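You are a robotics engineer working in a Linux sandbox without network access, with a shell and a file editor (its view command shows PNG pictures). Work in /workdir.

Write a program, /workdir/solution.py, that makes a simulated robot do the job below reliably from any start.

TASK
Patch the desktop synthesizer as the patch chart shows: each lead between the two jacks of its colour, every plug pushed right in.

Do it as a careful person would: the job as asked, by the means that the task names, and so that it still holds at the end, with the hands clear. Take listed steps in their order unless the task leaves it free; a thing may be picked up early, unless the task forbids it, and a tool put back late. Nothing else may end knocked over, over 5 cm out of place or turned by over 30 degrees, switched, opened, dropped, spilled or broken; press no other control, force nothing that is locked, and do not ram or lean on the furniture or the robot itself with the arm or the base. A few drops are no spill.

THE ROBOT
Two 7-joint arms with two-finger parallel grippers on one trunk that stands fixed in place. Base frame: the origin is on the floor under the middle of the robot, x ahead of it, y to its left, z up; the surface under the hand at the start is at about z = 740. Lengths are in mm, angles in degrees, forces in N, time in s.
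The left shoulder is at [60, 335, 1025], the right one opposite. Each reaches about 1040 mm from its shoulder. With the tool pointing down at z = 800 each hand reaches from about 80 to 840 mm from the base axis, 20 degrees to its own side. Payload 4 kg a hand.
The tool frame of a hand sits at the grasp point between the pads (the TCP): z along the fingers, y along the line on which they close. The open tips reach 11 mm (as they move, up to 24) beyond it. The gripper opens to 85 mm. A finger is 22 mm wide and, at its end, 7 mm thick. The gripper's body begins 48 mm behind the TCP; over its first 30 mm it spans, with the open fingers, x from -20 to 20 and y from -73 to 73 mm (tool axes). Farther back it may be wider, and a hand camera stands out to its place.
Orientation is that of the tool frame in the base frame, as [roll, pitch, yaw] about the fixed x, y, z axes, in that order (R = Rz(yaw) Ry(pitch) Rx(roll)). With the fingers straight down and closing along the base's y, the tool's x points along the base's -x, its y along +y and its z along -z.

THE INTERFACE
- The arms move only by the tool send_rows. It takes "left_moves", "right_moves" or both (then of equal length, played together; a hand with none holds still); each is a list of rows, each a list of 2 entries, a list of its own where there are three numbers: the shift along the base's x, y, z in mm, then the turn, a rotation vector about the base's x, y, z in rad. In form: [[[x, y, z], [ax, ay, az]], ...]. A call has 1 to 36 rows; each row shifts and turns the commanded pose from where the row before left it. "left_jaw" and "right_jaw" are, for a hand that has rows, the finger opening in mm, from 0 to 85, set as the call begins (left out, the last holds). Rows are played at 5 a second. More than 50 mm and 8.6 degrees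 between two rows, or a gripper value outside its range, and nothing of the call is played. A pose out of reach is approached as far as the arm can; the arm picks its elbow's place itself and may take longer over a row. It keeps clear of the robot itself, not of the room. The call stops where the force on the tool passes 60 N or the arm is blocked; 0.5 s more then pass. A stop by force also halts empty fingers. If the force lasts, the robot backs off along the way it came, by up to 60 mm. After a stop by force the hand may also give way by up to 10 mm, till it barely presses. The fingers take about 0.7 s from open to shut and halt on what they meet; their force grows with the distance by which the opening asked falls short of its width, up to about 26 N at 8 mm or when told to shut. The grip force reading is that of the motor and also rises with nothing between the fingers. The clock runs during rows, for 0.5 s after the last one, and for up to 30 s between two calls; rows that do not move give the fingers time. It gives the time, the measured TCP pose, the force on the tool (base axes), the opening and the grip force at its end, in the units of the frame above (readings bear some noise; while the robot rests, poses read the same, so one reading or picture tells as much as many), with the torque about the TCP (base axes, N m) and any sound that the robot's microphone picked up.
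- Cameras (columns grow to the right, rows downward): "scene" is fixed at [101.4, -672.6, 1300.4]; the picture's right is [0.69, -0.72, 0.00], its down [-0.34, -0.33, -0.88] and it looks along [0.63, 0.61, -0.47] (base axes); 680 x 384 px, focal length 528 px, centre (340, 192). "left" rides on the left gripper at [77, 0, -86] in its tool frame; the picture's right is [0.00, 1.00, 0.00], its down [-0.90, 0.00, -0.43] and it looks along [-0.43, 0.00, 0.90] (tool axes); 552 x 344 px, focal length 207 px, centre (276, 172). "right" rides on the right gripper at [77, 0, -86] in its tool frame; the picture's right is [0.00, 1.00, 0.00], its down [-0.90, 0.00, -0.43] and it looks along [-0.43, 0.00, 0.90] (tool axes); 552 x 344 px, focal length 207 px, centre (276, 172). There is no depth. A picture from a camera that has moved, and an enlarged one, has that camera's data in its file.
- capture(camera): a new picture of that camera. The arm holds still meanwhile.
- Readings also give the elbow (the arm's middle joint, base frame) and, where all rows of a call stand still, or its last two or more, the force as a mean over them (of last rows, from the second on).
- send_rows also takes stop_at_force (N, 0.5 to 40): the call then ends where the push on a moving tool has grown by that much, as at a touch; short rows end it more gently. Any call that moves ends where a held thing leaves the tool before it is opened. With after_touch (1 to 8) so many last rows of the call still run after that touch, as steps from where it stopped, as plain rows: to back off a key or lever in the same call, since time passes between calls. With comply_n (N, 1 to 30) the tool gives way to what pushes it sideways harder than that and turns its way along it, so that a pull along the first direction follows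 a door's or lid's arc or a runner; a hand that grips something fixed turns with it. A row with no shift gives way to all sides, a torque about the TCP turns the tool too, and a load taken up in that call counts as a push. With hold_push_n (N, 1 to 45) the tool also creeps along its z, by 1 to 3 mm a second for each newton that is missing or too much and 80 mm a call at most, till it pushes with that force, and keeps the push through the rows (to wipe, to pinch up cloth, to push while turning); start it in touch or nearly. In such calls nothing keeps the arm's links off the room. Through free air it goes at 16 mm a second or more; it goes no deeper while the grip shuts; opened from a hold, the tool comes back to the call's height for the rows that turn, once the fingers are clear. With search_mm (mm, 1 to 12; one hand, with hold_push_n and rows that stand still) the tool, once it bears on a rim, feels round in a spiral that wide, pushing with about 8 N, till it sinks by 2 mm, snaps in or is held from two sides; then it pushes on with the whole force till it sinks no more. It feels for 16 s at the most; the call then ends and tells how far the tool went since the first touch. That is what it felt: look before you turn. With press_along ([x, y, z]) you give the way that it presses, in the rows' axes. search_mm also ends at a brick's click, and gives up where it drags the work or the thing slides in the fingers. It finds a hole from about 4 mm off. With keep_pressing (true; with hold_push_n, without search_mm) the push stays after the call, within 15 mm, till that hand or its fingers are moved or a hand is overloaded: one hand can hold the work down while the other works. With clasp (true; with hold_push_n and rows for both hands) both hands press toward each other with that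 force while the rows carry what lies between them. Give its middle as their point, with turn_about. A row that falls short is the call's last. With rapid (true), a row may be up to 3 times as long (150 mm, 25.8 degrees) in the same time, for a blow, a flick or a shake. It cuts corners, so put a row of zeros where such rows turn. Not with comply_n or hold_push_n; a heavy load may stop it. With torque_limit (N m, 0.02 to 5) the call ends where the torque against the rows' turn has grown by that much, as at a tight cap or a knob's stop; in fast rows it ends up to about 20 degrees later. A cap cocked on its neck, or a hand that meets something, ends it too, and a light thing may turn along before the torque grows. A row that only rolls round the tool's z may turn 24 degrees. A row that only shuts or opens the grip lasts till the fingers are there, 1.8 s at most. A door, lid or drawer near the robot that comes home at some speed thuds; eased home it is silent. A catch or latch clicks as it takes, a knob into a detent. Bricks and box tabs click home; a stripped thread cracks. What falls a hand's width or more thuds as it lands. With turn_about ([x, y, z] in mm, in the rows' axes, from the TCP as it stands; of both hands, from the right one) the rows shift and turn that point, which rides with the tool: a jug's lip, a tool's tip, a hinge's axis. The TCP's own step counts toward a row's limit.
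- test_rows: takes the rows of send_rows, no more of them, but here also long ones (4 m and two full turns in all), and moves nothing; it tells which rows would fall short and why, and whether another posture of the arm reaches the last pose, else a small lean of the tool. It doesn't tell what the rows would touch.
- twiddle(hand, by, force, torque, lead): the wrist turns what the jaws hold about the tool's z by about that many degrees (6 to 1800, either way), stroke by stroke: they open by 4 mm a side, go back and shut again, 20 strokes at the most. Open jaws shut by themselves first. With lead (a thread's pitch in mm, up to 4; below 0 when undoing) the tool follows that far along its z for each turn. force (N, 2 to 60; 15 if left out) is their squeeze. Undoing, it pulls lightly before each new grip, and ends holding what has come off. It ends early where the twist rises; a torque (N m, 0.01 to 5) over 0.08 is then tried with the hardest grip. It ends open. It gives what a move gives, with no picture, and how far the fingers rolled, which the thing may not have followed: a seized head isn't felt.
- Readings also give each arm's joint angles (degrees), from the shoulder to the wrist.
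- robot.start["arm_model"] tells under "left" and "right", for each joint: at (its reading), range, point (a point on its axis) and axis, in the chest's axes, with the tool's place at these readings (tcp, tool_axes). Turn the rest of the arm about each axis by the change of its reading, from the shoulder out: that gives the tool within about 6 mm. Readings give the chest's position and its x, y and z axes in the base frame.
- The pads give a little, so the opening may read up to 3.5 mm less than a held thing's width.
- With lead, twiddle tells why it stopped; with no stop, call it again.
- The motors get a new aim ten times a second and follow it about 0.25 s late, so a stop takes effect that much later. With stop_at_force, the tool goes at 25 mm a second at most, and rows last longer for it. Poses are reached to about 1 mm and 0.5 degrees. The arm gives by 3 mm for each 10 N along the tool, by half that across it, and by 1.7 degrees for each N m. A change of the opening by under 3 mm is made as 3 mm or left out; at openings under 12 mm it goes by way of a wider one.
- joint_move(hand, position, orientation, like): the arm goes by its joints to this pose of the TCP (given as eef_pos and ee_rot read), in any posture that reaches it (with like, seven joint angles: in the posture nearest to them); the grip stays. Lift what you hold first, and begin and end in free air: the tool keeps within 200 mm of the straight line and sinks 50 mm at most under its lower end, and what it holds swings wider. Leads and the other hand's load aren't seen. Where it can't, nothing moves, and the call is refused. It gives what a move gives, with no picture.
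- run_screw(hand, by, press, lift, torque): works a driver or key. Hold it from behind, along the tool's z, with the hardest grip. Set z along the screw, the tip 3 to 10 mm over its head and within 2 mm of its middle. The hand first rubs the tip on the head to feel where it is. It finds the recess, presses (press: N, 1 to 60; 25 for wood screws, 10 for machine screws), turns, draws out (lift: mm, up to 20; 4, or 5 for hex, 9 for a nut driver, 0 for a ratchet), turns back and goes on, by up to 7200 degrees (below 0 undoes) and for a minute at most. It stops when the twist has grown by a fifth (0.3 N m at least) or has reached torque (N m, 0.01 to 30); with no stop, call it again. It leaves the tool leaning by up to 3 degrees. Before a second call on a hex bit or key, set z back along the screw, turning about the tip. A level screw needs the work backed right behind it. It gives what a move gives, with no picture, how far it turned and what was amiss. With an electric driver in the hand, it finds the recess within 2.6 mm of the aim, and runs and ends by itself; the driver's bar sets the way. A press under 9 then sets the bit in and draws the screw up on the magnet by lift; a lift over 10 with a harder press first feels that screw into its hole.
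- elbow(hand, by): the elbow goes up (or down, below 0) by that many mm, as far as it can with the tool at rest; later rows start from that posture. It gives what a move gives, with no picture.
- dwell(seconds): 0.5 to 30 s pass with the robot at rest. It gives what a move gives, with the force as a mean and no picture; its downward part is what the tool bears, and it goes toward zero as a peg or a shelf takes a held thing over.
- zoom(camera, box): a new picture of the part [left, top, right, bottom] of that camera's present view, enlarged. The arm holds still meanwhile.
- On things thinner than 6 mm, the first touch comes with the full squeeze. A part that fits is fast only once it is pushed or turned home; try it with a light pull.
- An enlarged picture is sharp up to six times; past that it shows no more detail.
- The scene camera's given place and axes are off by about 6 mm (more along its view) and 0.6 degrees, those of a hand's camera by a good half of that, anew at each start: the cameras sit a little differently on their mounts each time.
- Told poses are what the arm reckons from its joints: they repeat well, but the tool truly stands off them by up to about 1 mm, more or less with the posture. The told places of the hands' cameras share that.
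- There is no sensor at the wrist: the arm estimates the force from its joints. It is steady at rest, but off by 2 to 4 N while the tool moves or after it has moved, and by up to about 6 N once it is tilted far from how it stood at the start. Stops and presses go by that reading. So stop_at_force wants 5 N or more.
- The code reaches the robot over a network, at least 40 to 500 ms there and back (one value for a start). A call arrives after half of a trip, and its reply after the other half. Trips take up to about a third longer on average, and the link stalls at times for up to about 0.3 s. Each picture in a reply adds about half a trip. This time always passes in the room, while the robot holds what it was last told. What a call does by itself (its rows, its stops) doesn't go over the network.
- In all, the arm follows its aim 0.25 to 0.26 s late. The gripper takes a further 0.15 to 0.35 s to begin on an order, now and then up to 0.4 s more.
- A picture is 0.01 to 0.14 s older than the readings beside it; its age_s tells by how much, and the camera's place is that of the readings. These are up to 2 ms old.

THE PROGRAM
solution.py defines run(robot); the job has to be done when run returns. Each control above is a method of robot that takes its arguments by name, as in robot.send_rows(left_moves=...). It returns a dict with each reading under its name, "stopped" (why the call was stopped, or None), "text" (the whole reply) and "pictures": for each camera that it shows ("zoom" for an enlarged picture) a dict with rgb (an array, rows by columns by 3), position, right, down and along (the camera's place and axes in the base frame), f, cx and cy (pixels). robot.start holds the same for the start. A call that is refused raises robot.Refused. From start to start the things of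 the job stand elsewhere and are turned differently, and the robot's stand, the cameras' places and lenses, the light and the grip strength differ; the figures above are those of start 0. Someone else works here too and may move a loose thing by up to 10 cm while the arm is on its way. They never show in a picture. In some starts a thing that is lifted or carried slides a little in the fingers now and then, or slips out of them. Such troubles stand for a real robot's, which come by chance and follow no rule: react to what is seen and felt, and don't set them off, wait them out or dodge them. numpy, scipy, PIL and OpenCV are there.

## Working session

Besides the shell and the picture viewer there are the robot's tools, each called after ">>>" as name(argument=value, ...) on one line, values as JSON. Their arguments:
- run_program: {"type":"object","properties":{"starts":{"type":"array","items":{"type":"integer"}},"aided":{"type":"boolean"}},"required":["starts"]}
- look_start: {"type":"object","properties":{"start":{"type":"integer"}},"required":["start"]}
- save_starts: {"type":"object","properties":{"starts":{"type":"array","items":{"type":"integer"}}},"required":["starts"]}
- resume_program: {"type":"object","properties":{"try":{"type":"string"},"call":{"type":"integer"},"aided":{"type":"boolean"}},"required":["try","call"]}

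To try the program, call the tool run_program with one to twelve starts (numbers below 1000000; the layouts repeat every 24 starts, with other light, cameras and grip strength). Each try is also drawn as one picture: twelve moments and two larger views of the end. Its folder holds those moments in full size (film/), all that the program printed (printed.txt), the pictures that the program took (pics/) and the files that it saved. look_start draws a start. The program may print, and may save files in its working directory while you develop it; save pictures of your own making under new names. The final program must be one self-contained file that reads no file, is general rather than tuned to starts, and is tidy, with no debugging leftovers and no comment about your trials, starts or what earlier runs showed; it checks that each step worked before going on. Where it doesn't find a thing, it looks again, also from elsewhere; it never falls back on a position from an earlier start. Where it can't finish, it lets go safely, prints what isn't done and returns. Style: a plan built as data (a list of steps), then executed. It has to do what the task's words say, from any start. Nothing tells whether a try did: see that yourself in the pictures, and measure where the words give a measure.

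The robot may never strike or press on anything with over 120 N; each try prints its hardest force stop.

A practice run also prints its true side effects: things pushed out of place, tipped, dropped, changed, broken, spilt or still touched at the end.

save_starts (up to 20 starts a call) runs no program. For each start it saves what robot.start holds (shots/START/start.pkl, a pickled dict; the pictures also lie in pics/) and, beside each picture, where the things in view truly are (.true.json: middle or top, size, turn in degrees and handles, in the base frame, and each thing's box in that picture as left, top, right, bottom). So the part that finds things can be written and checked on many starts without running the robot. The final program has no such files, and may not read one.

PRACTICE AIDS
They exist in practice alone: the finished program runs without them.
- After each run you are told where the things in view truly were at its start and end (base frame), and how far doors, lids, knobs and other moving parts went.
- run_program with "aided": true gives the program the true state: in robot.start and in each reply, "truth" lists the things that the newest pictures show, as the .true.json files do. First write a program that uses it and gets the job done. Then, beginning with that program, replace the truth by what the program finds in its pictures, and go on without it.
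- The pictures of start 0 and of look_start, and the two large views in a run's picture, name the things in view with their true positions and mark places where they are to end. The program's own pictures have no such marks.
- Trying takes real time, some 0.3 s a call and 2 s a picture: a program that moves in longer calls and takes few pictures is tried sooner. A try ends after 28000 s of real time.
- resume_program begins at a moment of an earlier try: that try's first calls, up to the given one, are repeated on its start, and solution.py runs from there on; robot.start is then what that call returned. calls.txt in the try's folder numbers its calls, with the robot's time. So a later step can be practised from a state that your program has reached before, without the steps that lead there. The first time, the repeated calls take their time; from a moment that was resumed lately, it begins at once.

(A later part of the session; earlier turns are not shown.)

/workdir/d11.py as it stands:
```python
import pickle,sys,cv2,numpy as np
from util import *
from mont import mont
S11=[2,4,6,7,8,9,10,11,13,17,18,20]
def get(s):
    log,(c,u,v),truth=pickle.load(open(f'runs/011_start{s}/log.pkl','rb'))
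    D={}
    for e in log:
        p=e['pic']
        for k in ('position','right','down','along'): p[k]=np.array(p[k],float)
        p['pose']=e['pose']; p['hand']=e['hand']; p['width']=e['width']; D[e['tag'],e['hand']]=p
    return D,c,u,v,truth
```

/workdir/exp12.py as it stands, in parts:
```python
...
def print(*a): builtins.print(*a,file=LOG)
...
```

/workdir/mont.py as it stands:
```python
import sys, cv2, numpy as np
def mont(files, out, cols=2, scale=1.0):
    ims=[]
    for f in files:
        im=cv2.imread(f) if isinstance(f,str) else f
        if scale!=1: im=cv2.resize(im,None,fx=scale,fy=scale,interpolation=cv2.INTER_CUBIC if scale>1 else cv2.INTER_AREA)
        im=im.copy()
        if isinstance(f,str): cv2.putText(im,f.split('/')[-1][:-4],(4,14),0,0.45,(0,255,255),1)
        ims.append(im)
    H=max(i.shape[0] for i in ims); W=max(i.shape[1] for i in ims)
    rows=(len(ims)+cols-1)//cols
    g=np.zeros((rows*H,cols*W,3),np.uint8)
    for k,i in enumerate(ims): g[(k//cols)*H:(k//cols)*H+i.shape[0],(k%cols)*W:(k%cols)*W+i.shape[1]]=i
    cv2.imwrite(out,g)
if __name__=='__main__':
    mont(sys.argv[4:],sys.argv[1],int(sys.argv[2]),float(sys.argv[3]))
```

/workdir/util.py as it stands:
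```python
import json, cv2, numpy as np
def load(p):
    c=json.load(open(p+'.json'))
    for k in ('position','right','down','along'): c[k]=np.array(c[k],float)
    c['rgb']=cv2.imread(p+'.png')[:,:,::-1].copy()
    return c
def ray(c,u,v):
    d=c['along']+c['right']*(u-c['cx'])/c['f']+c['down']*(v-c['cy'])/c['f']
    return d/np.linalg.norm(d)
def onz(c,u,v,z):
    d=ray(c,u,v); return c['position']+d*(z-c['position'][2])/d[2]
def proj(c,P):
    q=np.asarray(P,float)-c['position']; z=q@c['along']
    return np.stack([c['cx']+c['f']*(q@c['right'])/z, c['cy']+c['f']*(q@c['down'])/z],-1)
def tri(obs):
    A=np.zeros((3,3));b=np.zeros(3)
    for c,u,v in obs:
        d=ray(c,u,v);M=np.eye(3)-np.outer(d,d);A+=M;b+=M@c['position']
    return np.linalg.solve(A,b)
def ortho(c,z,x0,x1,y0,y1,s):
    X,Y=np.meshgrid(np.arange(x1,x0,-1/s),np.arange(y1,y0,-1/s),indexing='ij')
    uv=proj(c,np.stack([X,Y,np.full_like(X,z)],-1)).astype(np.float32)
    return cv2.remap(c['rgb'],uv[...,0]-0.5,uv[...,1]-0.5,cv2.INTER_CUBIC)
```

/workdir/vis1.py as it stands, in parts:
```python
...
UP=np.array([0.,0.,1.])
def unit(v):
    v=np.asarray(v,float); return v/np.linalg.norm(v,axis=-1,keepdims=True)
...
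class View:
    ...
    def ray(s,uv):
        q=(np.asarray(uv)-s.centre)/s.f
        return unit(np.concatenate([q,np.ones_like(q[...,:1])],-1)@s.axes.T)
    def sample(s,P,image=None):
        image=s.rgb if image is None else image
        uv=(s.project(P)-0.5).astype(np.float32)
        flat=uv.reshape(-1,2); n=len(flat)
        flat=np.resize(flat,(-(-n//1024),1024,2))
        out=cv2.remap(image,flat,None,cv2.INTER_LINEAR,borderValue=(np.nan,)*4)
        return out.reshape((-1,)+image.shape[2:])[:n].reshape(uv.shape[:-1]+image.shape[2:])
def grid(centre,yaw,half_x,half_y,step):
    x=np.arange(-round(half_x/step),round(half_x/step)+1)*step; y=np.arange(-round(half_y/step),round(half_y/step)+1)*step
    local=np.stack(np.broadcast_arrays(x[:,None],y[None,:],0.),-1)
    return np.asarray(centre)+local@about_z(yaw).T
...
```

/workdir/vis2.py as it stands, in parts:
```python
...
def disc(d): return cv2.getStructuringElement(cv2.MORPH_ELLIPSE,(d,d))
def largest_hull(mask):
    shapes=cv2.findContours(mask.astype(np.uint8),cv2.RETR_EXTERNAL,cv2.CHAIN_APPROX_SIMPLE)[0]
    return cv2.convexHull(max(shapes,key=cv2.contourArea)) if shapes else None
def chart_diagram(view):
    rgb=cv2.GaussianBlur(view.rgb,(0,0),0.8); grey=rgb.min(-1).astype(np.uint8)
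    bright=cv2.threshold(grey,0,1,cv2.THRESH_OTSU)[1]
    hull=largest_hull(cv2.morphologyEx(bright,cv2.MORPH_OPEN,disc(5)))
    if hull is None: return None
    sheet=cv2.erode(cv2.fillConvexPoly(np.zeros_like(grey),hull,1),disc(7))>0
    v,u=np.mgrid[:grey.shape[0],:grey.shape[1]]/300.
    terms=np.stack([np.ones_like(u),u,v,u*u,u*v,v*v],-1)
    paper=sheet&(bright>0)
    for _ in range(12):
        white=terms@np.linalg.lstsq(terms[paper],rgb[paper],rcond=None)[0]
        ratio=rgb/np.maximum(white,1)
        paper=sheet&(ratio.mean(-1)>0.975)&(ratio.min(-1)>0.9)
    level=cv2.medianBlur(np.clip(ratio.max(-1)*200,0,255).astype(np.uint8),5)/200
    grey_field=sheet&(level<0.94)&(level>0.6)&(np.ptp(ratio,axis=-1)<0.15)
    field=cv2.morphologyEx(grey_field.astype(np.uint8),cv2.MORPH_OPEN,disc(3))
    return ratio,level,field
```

View /workdir/v/a.png

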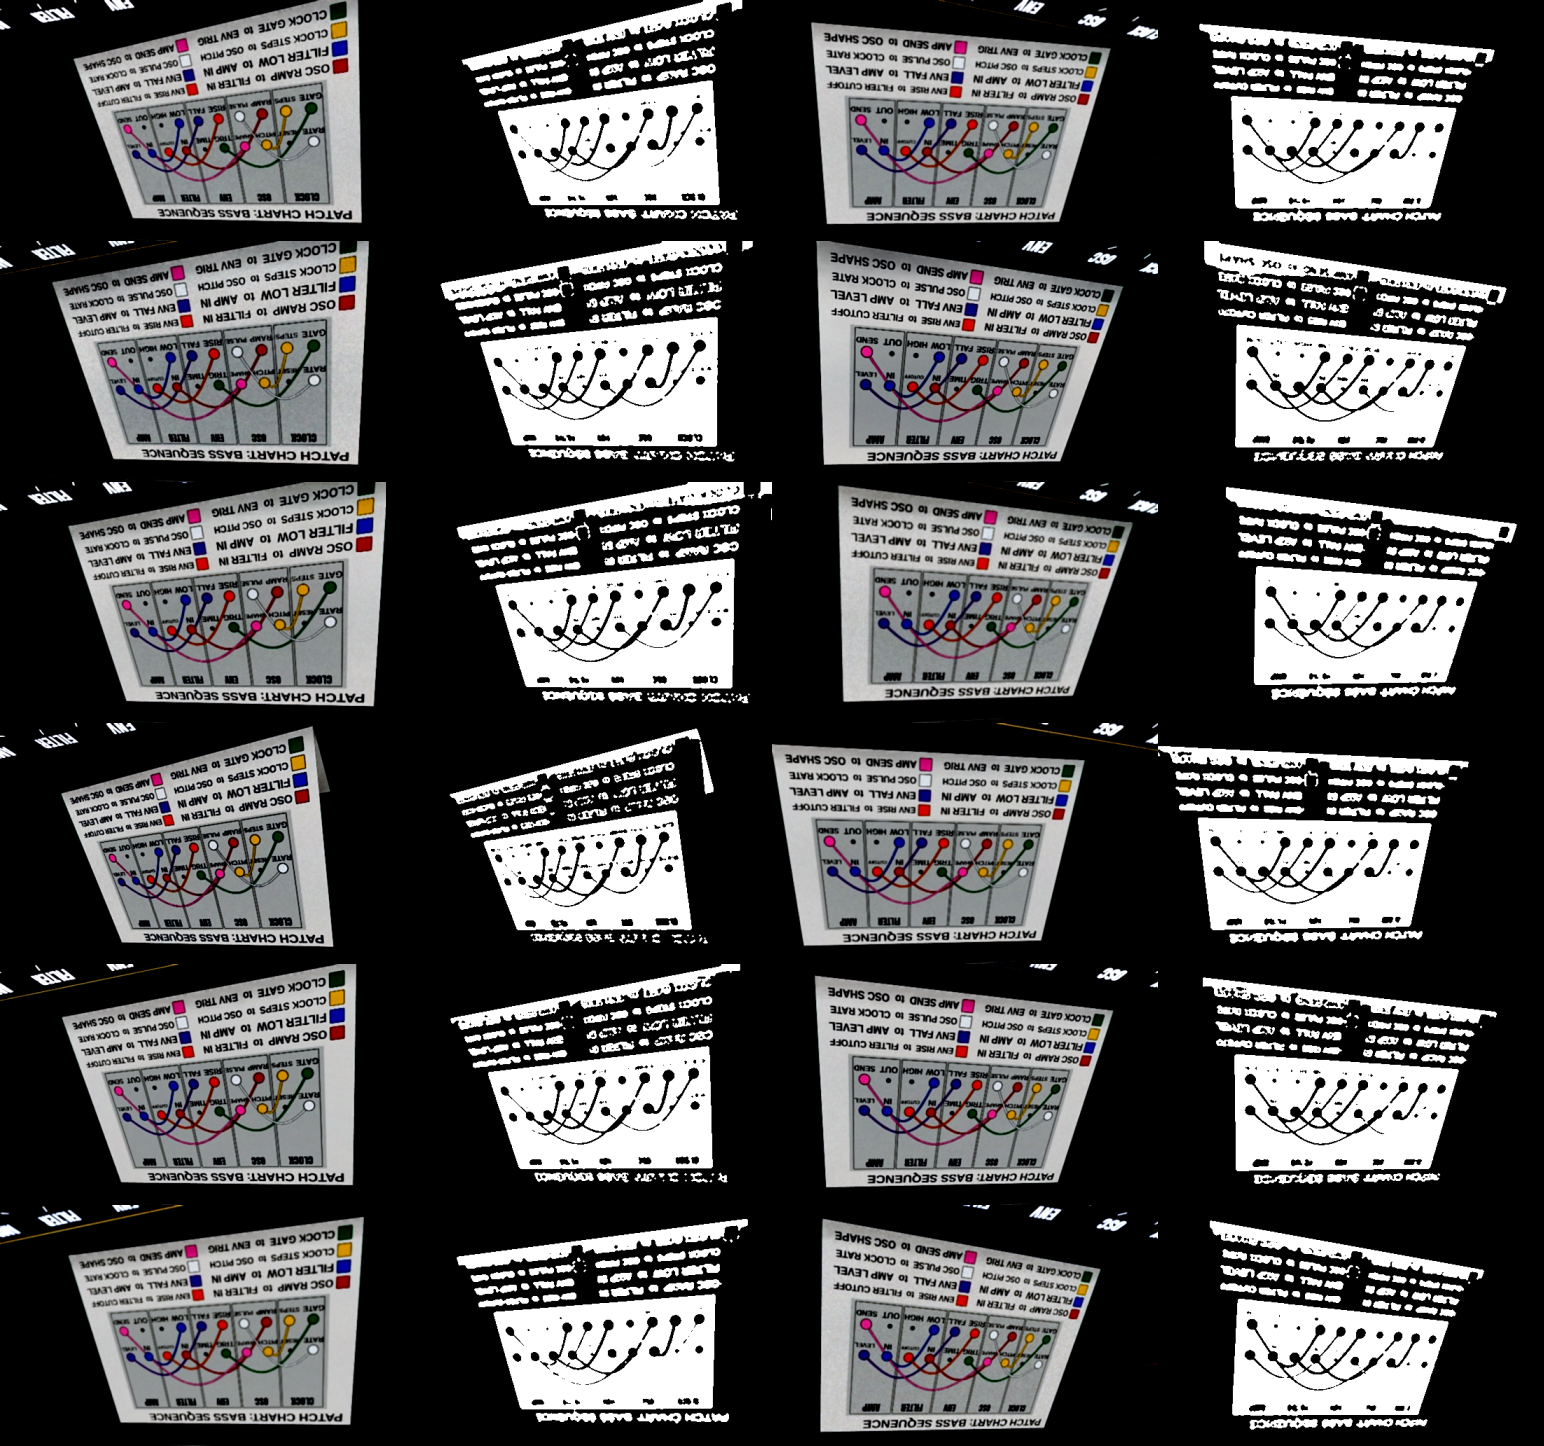

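```bash
cd /workdir && python3 - <<'E'
s=open('vis2.py').read()
s=s[:s.index("    level=cv2.medianBlur")]+'''    level=cv2.morphologyEx(ratio.mean(-1).astype(np.float32),cv2.MORPH_CLOSE,disc(9))
    field=sheet&(level<0.93)
    hull=largest_hull(cv2.morphologyEx(field.astype(np.uint8),cv2.MORPH_OPEN,disc(7)))
    if hull is None: return None
    quad=cv2.approxPolyDP(hull,0.03*cv2.arcLength(hull,True),True)[:,0].astype(float)
    if len(quad)!=4: return None
    edge=largest_hull(cv2.fillConvexPoly(np.zeros_like(grey),hull,1))
    quad=cv2.approxPolyN(edge.astype(np.float32),4).reshape(4,2)
    rays=view.ray(quad+0.5)
    order=np.argsort(-rays[:,2]/rays[:,0])
    order=[k for pair in (order[:2],order[2:]) for k in sorted(pair,key=lambda k:-rays[k,1]/rays[k,0])]
    H=cv2.getPerspectiveTransform(quad[order].astype(np.float32),np.float32([[0,0],[400,0],[0,200],[400,200]]))
    return cv2.warpPerspective(ratio.astype(np.float32),H,(400,200)),np.median(white[sheet],0)
'''
open('vis2.py','w').write(s)
E
python3 - <<'E'
from d11 import *
from vis2 import *
ims=[];A=[]
for s in S11:
    D,c,u,v,tr=get(s)
    for h in ('left','right'):
        r=chart_diagram(View(D['chart',h],h,np.zeros(6)))
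        if r is None: print(s,h,None); continue
        ims.append(np.clip(r[0][:,:,::-1]*230,0,255).astype(np.uint8)); A.append(r[0]); print(s,h,r[1].round(),end='; ')
mont(ims,'v/a.png',5,0.8)
m=np.mean(A,0); cv2.imwrite('v/b.png',cv2.resize(np.clip(m[:,:,::-1]*230,0,255).astype(np.uint8),None,fx=2.5,fy=2.5)); np.save('v/charts.npy',np.array(A))
E
```

```text
2 left [207. 192. 174.]; 2 right [205. 201. 189.]; 4 left [209. 194. 174.]; 4 right [185. 172. 153.]; 6 left [168. 185. 185.]; 6 right [191. 179. 167.]; 7 left [201. 192. 178.]; 7 right [231. 224. 208.]; 8 left [202. 190. 165.]; 8 right [177. 166. 145.]; 9 left [227. 214. 193.]; 9 right [190. 186. 166.]; 10 left [203. 191. 173.]; 10 right [187. 185. 174.]; 11 left [241. 226. 201.]; 11 right [226. 217. 193.]; 13 left [181. 175. 160.]; 13 right [200. 189. 168.]; 17 left [181. 177. 162.]; 17 right [173. 164. 145.]; 18 left [205. 188. 158.]; 18 right [196. 178. 150.]; 20 left [208. 210. 199.]; 20 right [223. 218. 199.]; 
```

View /workdir/v/a.png

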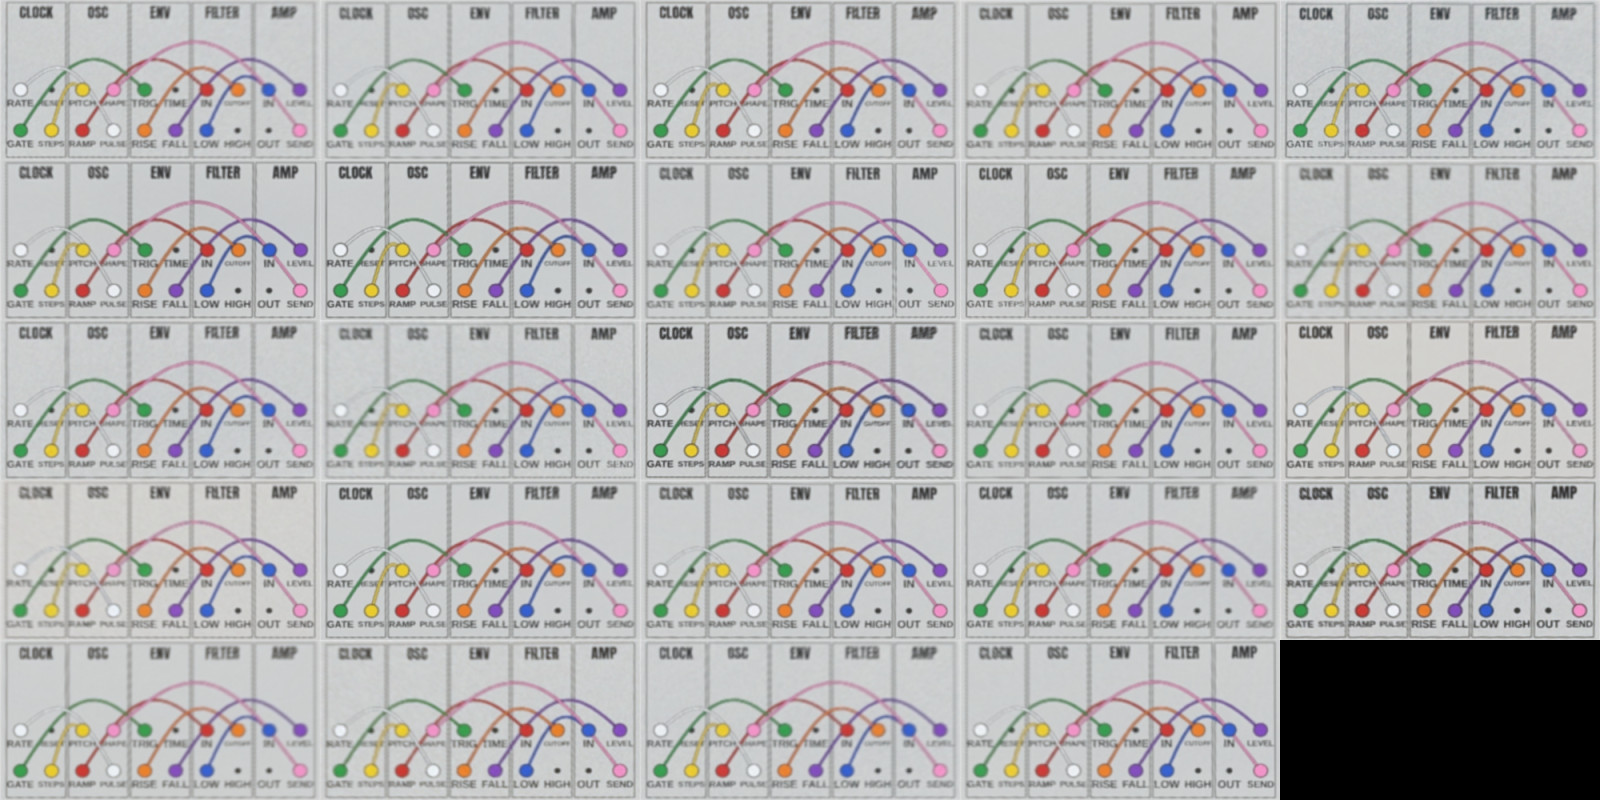

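View /workdir/v/b.png

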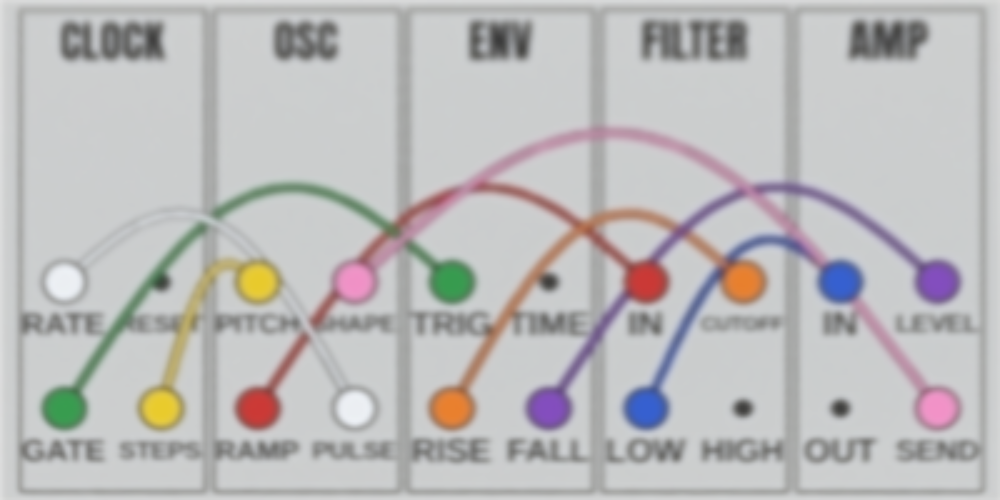

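```bash
cd /workdir && python3 - <<'E'
from d11 import *
from vis2 import *
np.set_printoptions(precision=2,suppress=True,linewidth=200)
A=np.load('v/charts.npy')
CH={'white':(1,0),'green':(0,0),'yellow':(0,1),'red':(0,2),'pink':(1,3),'orange':(0,4),'purple':(0,5),'blue':(0,6),'blank':(0,7),'blank2':(1,1)}
for n,(r,k) in CH.items():
    u=round(25.3+38.8*k); v=(163,113)[r]; m=A[:,v-4:v+5,u-4:u+5].mean((1,2)); print(n,m.mean(0),m.std(0))
LIE={'white':('right',0),'red':('right',1),'purple':('right',2),'yellow':('right',3),'green':('left',0),'pink':('left',1),'blue':('left',2),'orange':('left',3)}
BA=pickle.load(open('v/ba.pkl','rb')); C={}
for s in S11:
    if s in (10,17): continue
    D,c,u,v,tr=get(s); x=BA[s,3]
    for h,m in (('left',x[4:10]),('right',x[10:16])):
        w=chart_diagram(View(D['chart',h],h,m))[1]; V=View(D['leads',h],h,m); sg=1 if h=='left' else -1
        for n,(hh,k) in LIE.items():
            if hh!=h: continue
            P=c+u*(-114+76*k-19)+v*sg*240+[0,0,6]
            C.setdefault(n,[]).append(V.sample(P+np.linspace(-6,6,7)[:,None]*v).mean(0)/w)
        C.setdefault('wood',[]).append(V.sample(c+u*(-38)+v*sg*300+np.linspace(-6,6,7)[:,None]*v).mean(0)/w)
for n in C:
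    a=np.array(C[n]); ch=a/a.sum(1,keepdims=True); print(n,a.mean(0),a.std(0),ch.mean(0),ch.std(0))
E
ls runs/004*/pics runs/005*/pics | head -50; python3 mont.py v/a.png 2 1.5 runs/012_start0/pics/026_zoom.png runs/012_start0/pics/057_zoom.png runs/012_start0/pics/011_right.png runs/012_start0/pics/012_left.png
```

```text
white [1.02 1.04 1.06] [0.01 0.   0.  ]
green [0.25 0.68 0.35] [0.01 0.01 0.01]
yellow [1.01 0.88 0.22] [0.01 0.   0.01]
red [0.87 0.26 0.24] [0.01 0.01 0.01]
pink [1.04 0.64 0.86] [0.01 0.01 0.01]
orange [1.01 0.56 0.22] [0.01 0.01 0.01]
purple [0.57 0.34 0.82] [0.01 0.01 0.01]
blue [0.24 0.42 0.89] [0.01 0.01 0.01]
blank [0.59 0.6  0.6 ] [0.02 0.02 0.02]
blank2 [0.52 0.58 0.53] [0.03 0.02 0.02]
green [0.35 0.74 0.44] [0.1  0.12 0.11] [0.23 0.49 0.28] [0.02 0.03 0.01]
pink [1.16 0.77 1.01] [0.07 0.06 0.08] [0.4  0.26 0.34] [0.01 0.01 0.  ]
blue [0.42 0.58 1.08] [0.06 0.07 0.1 ] [0.2  0.28 0.52] [0.01 0.   0.01]
orange [1.15 0.72 0.41] [0.12 0.1  0.1 ] [0.51 0.31 0.18] [0.02 0.   0.02]
wood [1.06 0.94 0.74] [0.06 0.05 0.05] [0.39 0.34 0.27] [0. 0. 0.]
white [1.15 1.17 1.21] [0.1  0.1  0.13] [0.33 0.33 0.34] [0.   0.   0.01]
red [1.08 0.47 0.47] [0.1  0.08 0.09] [0.54 0.23 0.23] [0.03 0.01 0.02]
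purple [0.79 0.57 1.06] [0.06 0.05 0.07] [0.33 0.23 0.44] [0.   0.   0.01]
yellow [1.19 1.08 0.45] [0.07 0.07 0.06] [0.44 0.4  0.17] [0.01 0.01 0.02]
runs/004_start0/pics:
000_left.json
000_left.png
000_right.json
000_right.png
000_scene.json
000_scene.png
001_zoom.json
001_zoom.png
002_zoom.json
002_zoom.png
003_zoom.json
003_zoom.png
007_right.json
007_right.png
008_zoom.json
008_zoom.png
009_zoom.json
009_zoom.png
011_right.json
011_right.png
012_zoom.json
012_zoom.png
015_right.json
015_right.png
016_scene.json
016_scene.png
017_zoom.json
017_zoom.png
019_right.json
019_right.png
020_zoom.json
020_zoom.png

runs/005_start0/pics:
000_left.json
000_left.png
000_right.json
000_right.png
000_scene.json
000_scene.png
002_right.json
002_right.png
006_zoom.json
006_zoom.png
007_zoom.json
007_zoom.png
011_zoom.json
011_zoom.png
012_zoom.json
```

View /workdir/v/a.png

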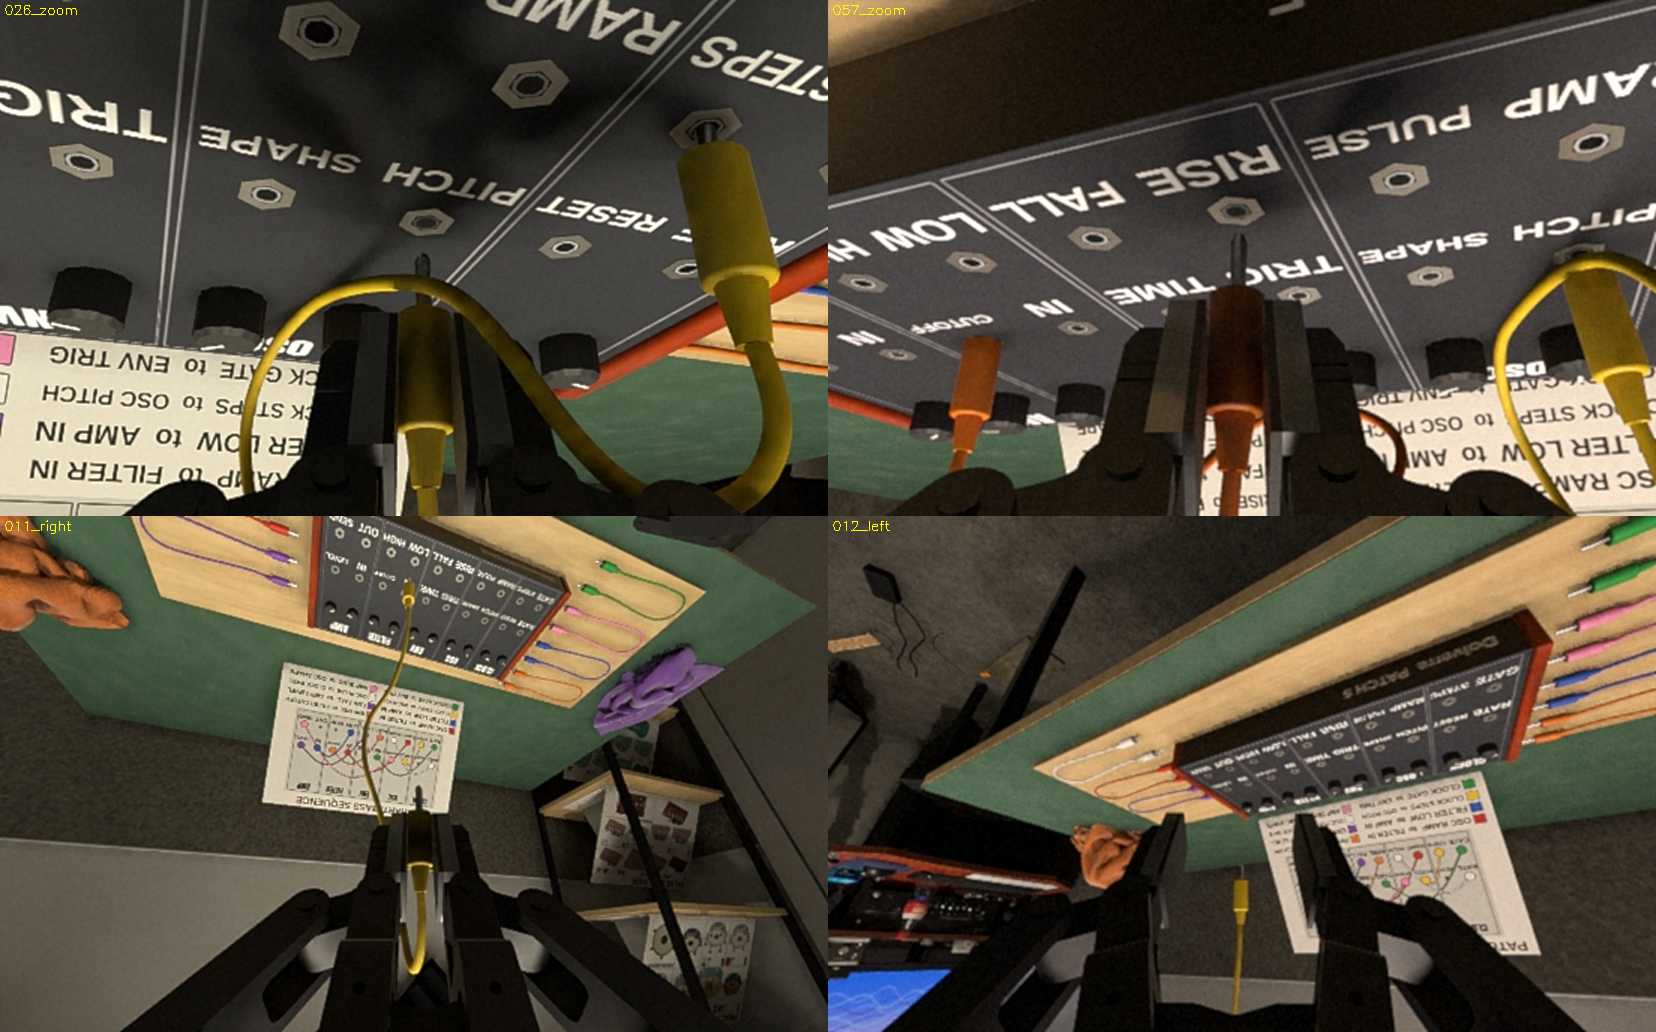

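```bash
cd /workdir && cat > vis3.py <<'E'
from vis2 import *
INKS={'white':(1.02,1.04,1.06),'green':(.25,.68,.35),'yellow':(1.01,.88,.22),'red':(.87,.26,.24),'pink':(1.04,.64,.86),'orange':(1.01,.56,.22),'purple':(.57,.34,.82),'blue':(.24,.42,.89)}
def chroma(rgb):
    r,g,b=np.moveaxis(np.asarray(rgb),-1,0)
    return ((r-g)/2**.5+1j*(r+g-2*b)/6**.5)/(r+g+b+0.03)
def ramp(x,lo,hi): return np.clip((x-lo)/(hi-lo),0,1)
def likeness(view,colour,white):
    rgb=cv2.GaussianBlur(view.rgb,(0,0),0.8)/white; c=chroma(rgb)
    if colour=='white':
        return (ramp(abs(c),0.075,0.035)*ramp(rgb.mean(-1),0.25,0.55)).astype(np.float32)
    q=c/chroma(INKS[colour])
    return (ramp(abs(np.angle(q)),0.42,0.22)*ramp(abs(q),0.42,0.72)*ramp(rgb.max(-1),0.03,0.08)).astype(np.float32)
SIDES=np.array([(s,6.) for s in (16,20,24,28,32,36)]+[(41,3.7),(44,3.2)])
def outline(eye,centre,axis,gap):
    """centre: body middle (26 from tip). returns inner, outer points"""
    w=unit(centre-eye); n=unit(np.cross(axis,w)); m=np.cross(n,axis); e=np.cross(w,n)
    m=m*np.sign(np.sum(m*e,-1,keepdims=True))
    rim=[];out=[]
    for s,r in SIDES:
        for k in (-1,1): rim.append(centre+axis*(26-s)+k*r*n); out.append(k*n)
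    for x in (-4,-1.5,1.5,4):
        rim.append(centre+axis*12+x*n+m*(36-x*x)**.5); out.append(e)
    for x in (-5.1,5.1):
        rim.append(centre-axis*12+x*n-m*(36-x*x)**.5); out.append(-e)
    rim,out=np.stack(rim,-2),np.stack(out,-2)
    return rim-gap*out,rim+gap*out
WEIGHT=np.array([1.]*16+[1.5]*4+[1.]*2); WEIGHT/=WEIGHT.sum()
def match(maps,centre,axis,gap):
    total=0
    for view,like in maps:
        inner,outer=outline(view.eye,centre,axis,gap)
        total=total+np.nan_to_num(view.sample(inner,like)-view.sample(outer,like))@WEIGHT
    return total/len(maps)
def refine(maps,centre,axis,shifts,tilts,rounds=9):
    rng=np.random.default_rng(0); shifts,tilts=np.array(shifts,float).reshape(-1,3),np.array(tilts,float).reshape(-1,3)
    k=len(shifts); mean=np.zeros(k+len(tilts)); cov=np.eye(len(mean))
    for gap in np.geomspace(2.0,0.6,rounds):
        x=rng.multivariate_normal(mean,cov,400)
        score=match(maps,centre+x[:,:k]@shifts,unit(axis+x[:,k:]@tilts),gap)
        top=x[np.argsort(-score)[:40]]
        mean,cov=top.mean(0),1.5*np.cov(top.T).reshape(cov.shape)+0.05*cov
    centre,axis=centre+mean[:k]@shifts,unit(axis+mean[k:]@tilts)
    return centre,axis,float(match(maps,centre,axis,1.2))
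def lying(maps,centre,half,count=2,floor=0.45):
    P=grid(centre,0,*half,1.5); view,like=maps[0]
    M=np.nan_to_num(view.sample(P,like))
    x,y=np.mgrid[-18:19,-18:19]*1.5; angles=np.radians(np.arange(0,360,15)); R=[]
    for a in angles:
        s,r=x*np.cos(a)+y*np.sin(a),abs(y*np.cos(a)-x*np.sin(a))
        inside=(abs(s)<12)&(r<5.5)|(s<=-12)&(s>-22)&(r<2.5)
        around=(s>-22)&(s<20)&(r<11)&~((s<14)&(s>-14)&(r<7.5))&~((s<0)&(r<5))
        R.append(cv2.filter2D(M,-1,(inside/inside.sum()-around/around.sum()).astype(np.float32)))
    R=np.array(R); best=R.max(0); found=[]
    for _ in range(count+2):
        i,j=np.unravel_index(best.argmax(),best.shape)
        if best[i,j]<0.35: break
        a=angles[R[:,i,j].argmax()]; axis=np.array([np.cos(a),np.sin(a),0])
        fits=[refine(maps,P[i,j],k*axis,[[2,0,0],[0,2,0]],0.15*np.cross(UP,axis)) for k in (1,-1)]
        found.append(max(fits,key=lambda f:f[2]))
        best[np.linalg.norm(P-found[-1][0],axis=-1)<13]=0
    return sorted((f for f in found if f[2]>floor),key=lambda f:-f[2])
def hanging(maps,guess,half=60):
    g=np.stack(np.meshgrid(*[np.arange(-half,half+1,4.)]*2,np.arange(-40,41,4.)),-1).reshape(-1,3)+guess
    like=sum(np.nan_to_num(v.sample(g,l)) for v,l in maps)
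    g=g[np.argsort(-like)[:4000]]
    score=match(maps,g,np.tile(-UP,(len(g),1)),3.)
    return refine(maps,g[score.argmax()],-UP,2.5*np.eye(3),0.06*np.eye(3)[:2])
E
cat > t3.py <<'E'
from d11 import *
from vis3 import *
import time
np.set_printoptions(precision=1,suppress=True,linewidth=200)
LIE={'white':('right',0),'red':('right',1),'purple':('right',2),'yellow':('right',3),'green':('left',0),'pink':('left',1),'blue':('left',2),'orange':('left',3)}
BA=pickle.load(open('v/ba.pkl','rb')); E=[]
for s in S11:
    if s in (10,17): continue
    D,c,u,v,tr=get(s); x=BA[s,3]; t=time.time(); line=''
    for h,m in (('left',x[4:10]),('right',x[10:16])):
        w=chart_diagram(View(D['chart',h],h,m))[1]; V=View(D['leads',h],h,m); sg=1 if h=='left' else -1
        for n,(hh,k) in LIE.items():
            F=lying([(V,likeness(V,n,w))],c+v*sg*330+[0,0,6],(200,160))
            if hh!=h:
                if F: line+=f' !{n}{F[0][2]:.2f}'
                continue
            line+=f' {n}:'+','.join(f'{f[2]:.2f}' for f in F)
            for f in F[:2]:
                d=f[0]-(c+u*(-114+76*k)+v*sg*240); E.append([abs(d@u)-19,d@v*sg,np.degrees(np.arctan2(f[1]@u,-sg*f[1]@v))])
    print(s,line,round(time.time()-t,1))
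E=np.array(E); print(E.mean(0),E.std(0),abs(E).max(0))
for a,b,n in (('011_right','012_left','yellow'),('042_left','043_right','orange'),('071_right','072_left','purple')):
    vs=[View(load('runs/012_start0/pics/'+k),k[4:],np.zeros(6)) for k in (a,b)]; t=time.time()
    print(n,hanging([(w,likeness(w,n,np.array([200,186,165.]))) for w in vs],np.array([580,-50 if a[4]=='r' else 70,965])),time.time()-t)
E
python3 t3.py
```

```text
2  !white0.52 green: pink:0.51,0.51,0.51,0.49 blue: orange:0.74,0.72,0.60,0.55 white:0.52,0.47,0.46 red: purple: yellow:0.66,0.65,0.49 2.7
4  !white0.48 green: pink:0.48,0.48,0.48,0.48 blue: orange:0.76,0.75,0.69,0.52 white:0.64,0.58 red:0.56,0.56,0.55,0.54 purple: yellow:0.68,0.65,0.56,0.46 2.7
6  !white0.49 !purple0.47 green: pink:0.56,0.56,0.56,0.52 blue: orange:0.75,0.75,0.60,0.50 white:0.62,0.58,0.50 red:0.67,0.65,0.65,0.63 purple:0.45 yellow:0.67,0.63,0.60,0.47 2.7
7  !white0.48 !purple0.48 green: pink:0.51,0.47 blue:0.46 orange:0.79,0.78,0.76,0.58 white:0.52,0.46 red:0.51,0.51,0.51,0.47 purple: yellow:0.67,0.67,0.52,0.46 2.7
8  !white0.50 !red0.48 green: pink:0.48,0.47,0.47 blue: orange:0.77,0.73,0.52,0.52 white:0.56,0.54 red:0.47 purple: yellow:0.62,0.62,0.53,0.47 2.6
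9  !white0.46 green: pink:0.49,0.46,0.46 blue: orange:0.73,0.73,0.51,0.49 white:0.53,0.51,0.46 red:0.46,0.46,0.46 purple: yellow:0.65,0.65 2.7
11  !white0.51 !red0.48 green: pink: blue: orange:0.74,0.72,0.53,0.52 white:0.63,0.55,0.49 red:0.50,0.50,0.50,0.49 purple: yellow:0.59,0.58,0.46 2.6
13  !white0.48 green: pink:0.51,0.50,0.46,0.45 blue: orange:0.77,0.77,0.57,0.54 white:0.67,0.58,0.46 red:0.60,0.58,0.57,0.49 purple: yellow:0.70,0.68,0.58,0.51 2.6
18  !red0.46 !purple0.47 green: pink: blue: orange:0.67,0.65 white:0.65,0.58,0.49 red:0.57,0.54,0.53 purple: yellow:0.67,0.66,0.65,0.55 2.7
20  !white0.46 !red0.46 !purple0.48 green: pink:0.51,0.50,0.50,0.46 blue: orange:0.71,0.67,0.55 white:0.50,0.45 red:0.52,0.51,0.51,0.49 purple: yellow:0.67,0.67,0.49,0.47 2.7
[ 1.  -0.3 -2.5] [11.7  7.8 27.5] [113.9  75.1 179.1]
yellow (array([586.9, -58.5, 965.9]), array([ 0.1,  0. , -1. ]), 0.5036636703007389) 0.071533203125
orange (array([580.7,  81.1, 963.2]), array([-0., -0., -1.]), 0.5168844723763565) 0.06881570816040039
purple (array([579.5, -54.2, 965.6]), array([ 0., -0., -1.]), 0.6600441838769863) 0.06941676139831543
```

```bash
cd /workdir && cat > t4.py <<'E'
from d11 import *
from vis3 import *
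BA=pickle.load(open('v/ba.pkl','rb'))
ims=[]
for s in (2,18):
  D,c,u,v,tr=get(s); x=BA[s,3]
  for h,m,cols in (('left',x[4:10],('green','pink','blue','orange')),('right',x[10:16],('white','red','purple','yellow'))):
    w=chart_diagram(View(D['chart',h],h,m))[1]; V=View(D['leads',h],h,m); sg=1 if h=='left' else -1
    P=grid(c+v*sg*245+[0,0,6],0,160,55,0.5)
    ims.append(np.nan_to_num(V.sample(P))[:,:,::-1].astype(np.uint8))
    L=sum(V.sample(P,likeness(V,n,w))[...,None]*np.array(INKS[n])[::-1]*230 for n in INKS)
    ims.append(np.clip(np.nan_to_num(L),0,255).astype(np.uint8))
mont(ims,'v/a.png',8)
E
python3 t4.py
```

```text
(no output)
```

View /workdir/v/a.png

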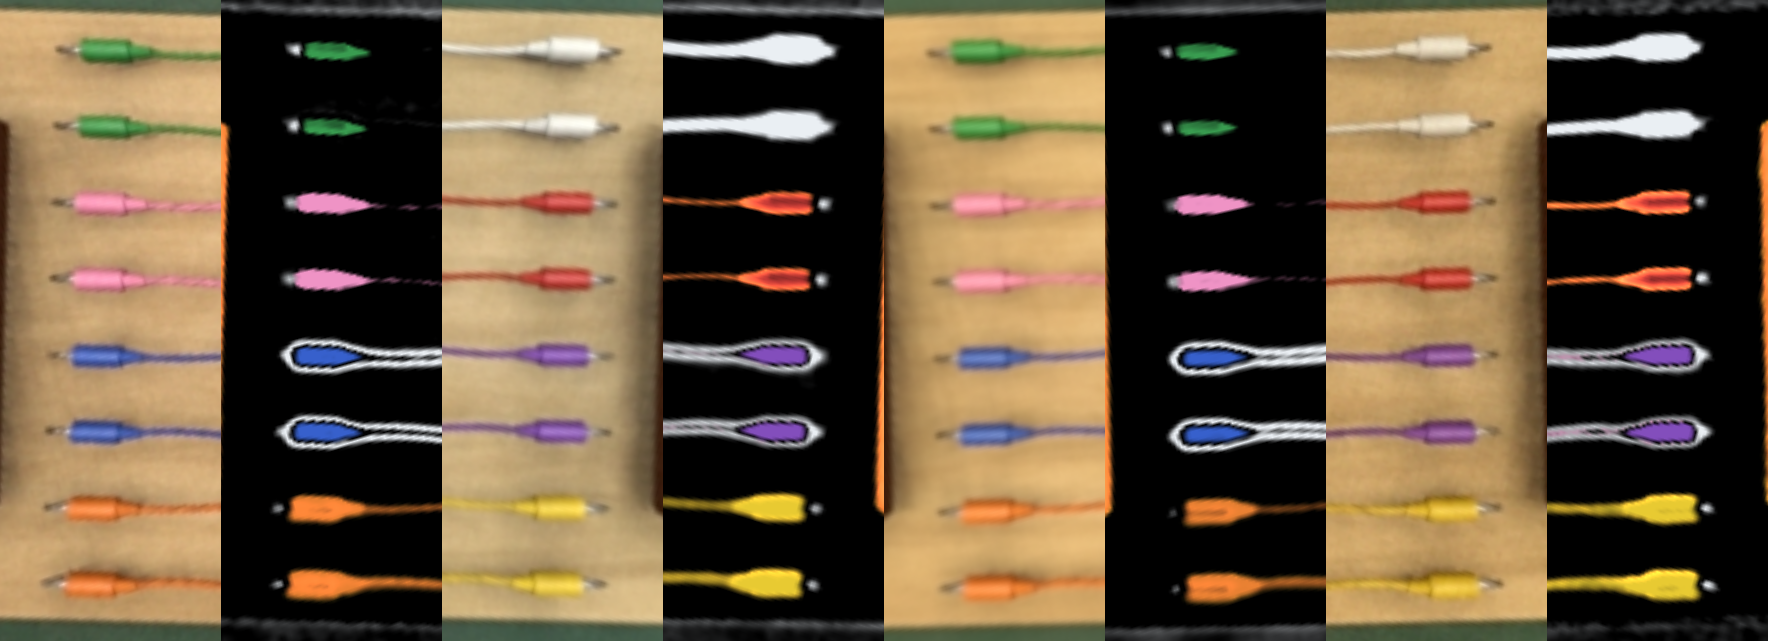

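```bash
cd /workdir && python3 - <<'E'
s=open('vis3.py').read()
a=s.index('def likeness'); b=s.index('SIDES=')
s=s[:a]+'''def likeness(view,colour,white):
    rgb=cv2.GaussianBlur(view.rgb,(0,0),0.8)/white; c=chroma(rgb); light=rgb.mean(-1)
    if colour=='white': like=ramp(abs(c),0.075,0.04)*ramp(light,0.2,0.45)
    else:
        q=c/chroma(INKS[colour])
        like=ramp(abs(np.angle(q)),0.40,0.22)*ramp(abs(q),0.42,0.68)*ramp(rgb.max(-1),0.03,0.08)
    return np.dstack([c.real,c.imag,0.12*np.log(light+0.05),like]).astype(np.float32)
'''+s[b:]
s=s.replace("    return rim-gap*out,rim+gap*out","    core=np.stack([centre+axis*s+n*x for s in (-9,-3,3,9) for x in (-3,0,3)],-2)\n    return core,rim-gap*out,rim+gap*out")
a=s.index('        inner,outer=outline'); b=s.index('    return total/len')
s=s[:a]+'''        core,inner,outer=(view.sample(P,like) for P in outline(view.eye,centre,axis,gap))
        own=core[...,:3].mean(-2,keepdims=True)
        step=np.linalg.norm(outer[...,:3]-own,axis=-1)-np.linalg.norm(inner[...,:3]-own,axis=-1)
        total=total+np.nan_to_num(core[...,3]).mean(-1)*(np.nan_to_num(step/(abs(step)+0.04))@WEIGHT)
'''+s[b:]
s=s.replace("M=np.nan_to_num(view.sample(P,like))","M=np.nan_to_num(view.sample(P,like)[...,3])").replace("np.nan_to_num(v.sample(g,l))","np.nan_to_num(v.sample(g,l)[:,3])")
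s=s.replace("        found.append(max(fits,key=lambda f:f[2]))\n        best[np.linalg.norm(P-found[-1][0],axis=-1)<13]=0","        fit=max(fits,key=lambda f:f[2])\n        best[np.linalg.norm(P-P[i,j],axis=-1)<11]=0\n        if all(np.linalg.norm(fit[0]-f[0])>10 for f in found): found.append(fit)").replace("floor=0.45","floor=0.25").replace("axis,1.2))","axis,1.5))")
open('vis3.py','w').write(s)
E
python3 t3.py
```

```text
2  !white0.48 !red0.64 !purple0.47 green:0.62,0.56,0.31 pink:0.53,0.52 blue:0.76,0.72 orange:0.70,0.69 white:0.54,0.51,0.47 red:0.71,0.71 purple:0.66,0.65 yellow:0.64,0.63 !orange0.50 3.5
4  !white0.49 !red0.43 !purple0.49 green:0.65,0.61 pink:0.53,0.53 blue:0.77,0.77 orange:0.72,0.72 white:0.54,0.53,0.48 red:0.75,0.75 purple:0.70,0.68 yellow:0.65,0.64 !orange0.52 3.6
6  !white0.49 !red0.50 !purple0.51 green:0.61,0.59 pink:0.54,0.54 blue:0.78,0.78 orange:0.71,0.70 white:0.57,0.54,0.51 red:0.78,0.77 purple:0.71,0.71 yellow:0.66,0.66 !orange0.51 3.7
7  !white0.52 !red0.43 !purple0.52 green:0.70,0.68 pink:0.52,0.52 blue:0.80,0.78 orange:0.74,0.73 white:0.56,0.54,0.45 red:0.72,0.70 purple:0.70,0.69 yellow:0.63,0.63 !orange0.49 3.9
8  !white0.51 !red0.68 !purple0.50 green:0.61,0.54,0.29 pink:0.54,0.53 blue:0.74,0.74 orange:0.72,0.71 white:0.54,0.52,0.47 red:0.71,0.70 purple:0.61,0.59 yellow:0.62,0.62 !orange0.51 3.7
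9  !white0.49 !red0.39 !purple0.49 green:0.57,0.57 pink:0.53,0.53 blue:0.75,0.75 orange:0.70,0.69 white:0.56,0.52 red:0.72,0.72 purple:0.67,0.66 yellow:0.63,0.63 !orange0.55 3.9
11  !white0.51 !red0.67 !purple0.54 green:0.65,0.63 pink:0.36,0.35 blue:0.78,0.78 orange:0.63,0.62 white:0.56,0.52,0.50 red:0.69,0.69 purple:0.64,0.61 yellow:0.49,0.49 !orange0.51 3.7
13  !white0.51 !red0.38 !purple0.50 green:0.70,0.68 pink:0.55,0.55 blue:0.79,0.79 orange:0.73,0.72 white:0.56,0.52,0.49 red:0.77,0.76 purple:0.70,0.69 yellow:0.66,0.66 !orange0.52 3.7
18  !white0.47 !red0.64 !purple0.52 green:0.49,0.44 pink:0.52,0.51 blue:0.64,0.63 orange:0.66,0.66 white:0.57,0.54,0.49 red:0.75,0.74 purple:0.67,0.67 yellow:0.64,0.64 !orange0.52 3.7
20  !white0.49 !red0.61 !purple0.52 green:0.57,0.55 pink:0.53,0.53 blue:0.71,0.69 orange:0.68,0.68 white:0.54,0.50,0.50 red:0.72,0.72 purple:0.69,0.67 yellow:0.64,0.64 !orange0.52 3.8
[ 0.  -0.1  0. ] [1.5 1.2 1.1] [3.4 3.4 4.6]
yellow (array([588.5, -57.1, 964.4]), array([ 0.,  0., -1.]), 0.7175422016391058) 0.1251516342163086
orange (array([581.1,  80. , 964.3]), array([ 0. , -0.1, -1. ]), 0.7151295736757945) 0.11995148658752441
purple (array([578.2, -52.9, 965.8]), array([-0.,  0., -1.]), 0.6857626588426871) 0.12235689163208008
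```

```bash
cd /workdir && python3 - <<'E'
s=open('vis3.py').read()
s=s.replace("WEIGHT=np.array([1.]*16+[1.5]*4+[1.]*2); WEIGHT/=WEIGHT.sum()","""PARTS=np.array([0,1]*6+[3,4]*2+[2]*4+[3,4])[:,None]==np.arange(5); PARTS=PARTS/PARTS.sum(0)""")
s=s.replace("        total=total+np.nan_to_num(core[...,3]).mean(-1)*(np.nan_to_num(step/(abs(step)+0.04))@WEIGHT)","        parts=np.nan_to_num(step/(abs(step)+0.04))@PARTS\n        total=total+np.nan_to_num(core[...,3]).mean(-1)*(0.6*parts.mean(-1)+0.4*parts.min(-1))")
open('vis3.py','w').write(s)
E
python3 t3.py
```

```text
2  !white0.36 !red0.49 !purple0.33 green:0.59,0.53 pink:0.50,0.49 blue:0.73,0.70 orange:0.68,0.66 white:0.51,0.48,0.33 red:0.68,0.67 purple:0.63,0.62 yellow:0.61,0.60 !orange0.40 4.0
4  !white0.35 !red0.49 !purple0.36 green:0.62,0.58 pink:0.51,0.51 blue:0.75,0.74 orange:0.70,0.70 white:0.51,0.51,0.33 red:0.73,0.73 purple:0.67,0.66 yellow:0.62,0.61 !orange0.38 4.2
6  !white0.37 !red0.33 !purple0.33 green:0.59,0.57 pink:0.51,0.50 blue:0.75,0.75 orange:0.68,0.68 white:0.55,0.52,0.33 red:0.76,0.75 purple:0.69,0.68 yellow:0.64,0.63 !orange0.39 4.1
7  !white0.35 !red0.30 !purple0.36 green:0.68,0.65 pink:0.49,0.48 blue:0.77,0.76 orange:0.72,0.72 white:0.54,0.52,0.32 red:0.69,0.68 purple:0.67,0.67 yellow:0.61,0.60 !orange0.33 4.0
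8  !white0.37 !red0.56 !purple0.39 green:0.58,0.51 pink:0.50,0.49 blue:0.72,0.71 orange:0.70,0.68 white:0.51,0.50,0.34 red:0.68,0.67 purple:0.58,0.56 yellow:0.59,0.57 !orange0.41 3.8
9  !white0.36 !red0.28 !purple0.34 green:0.55,0.54 pink:0.50,0.49 blue:0.72,0.72 orange:0.67,0.67 white:0.53,0.50 red:0.70,0.69 purple:0.65,0.63 yellow:0.61,0.60 !orange0.44 4.2
11  !white0.34 !red0.51 !purple0.37 green:0.62,0.62 pink:0.33,0.31 blue:0.75,0.75 orange:0.62,0.61 white:0.54,0.50,0.36 red:0.67,0.67 purple:0.61,0.59 yellow:0.47,0.47 !orange0.41 3.8
13  !white0.36 !purple0.29 green:0.67,0.66 pink:0.52,0.51 blue:0.77,0.76 orange:0.71,0.70 white:0.54,0.51,0.35 red:0.74,0.73 purple:0.67,0.65 yellow:0.62,0.62 !orange0.44 4.1
18  !white0.35 !red0.50 !purple0.34 green:0.46,0.40 pink:0.48,0.47 blue:0.61,0.61 orange:0.64,0.62 white:0.55,0.52,0.35 red:0.73,0.71 purple:0.64,0.64 yellow:0.62,0.61 !orange0.37 4.0
20  !white0.33 !red0.48 !purple0.36 green:0.55,0.53 pink:0.50,0.50 blue:0.68,0.66 orange:0.66,0.65 white:0.52,0.48,0.33 red:0.69,0.69 purple:0.66,0.64 yellow:0.62,0.60 !orange0.40 4.2
[ 0.  -0.4  0.1] [1.4 1.2 1. ] [3.3 4.5 3. ]
yellow (array([587.8, -57.4, 967.8]), array([-0.,  0., -1.]), 0.6850395643801155) 0.1450955867767334
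orange (array([581.4,  80. , 964.2]), array([ 0. , -0.1, -1. ]), 0.6733770280417164) 0.13601994514465332
purple (array([578.1, -53. , 966.2]), array([-0.,  0., -1.]), 0.6625042227594726) 0.16048717498779297
```

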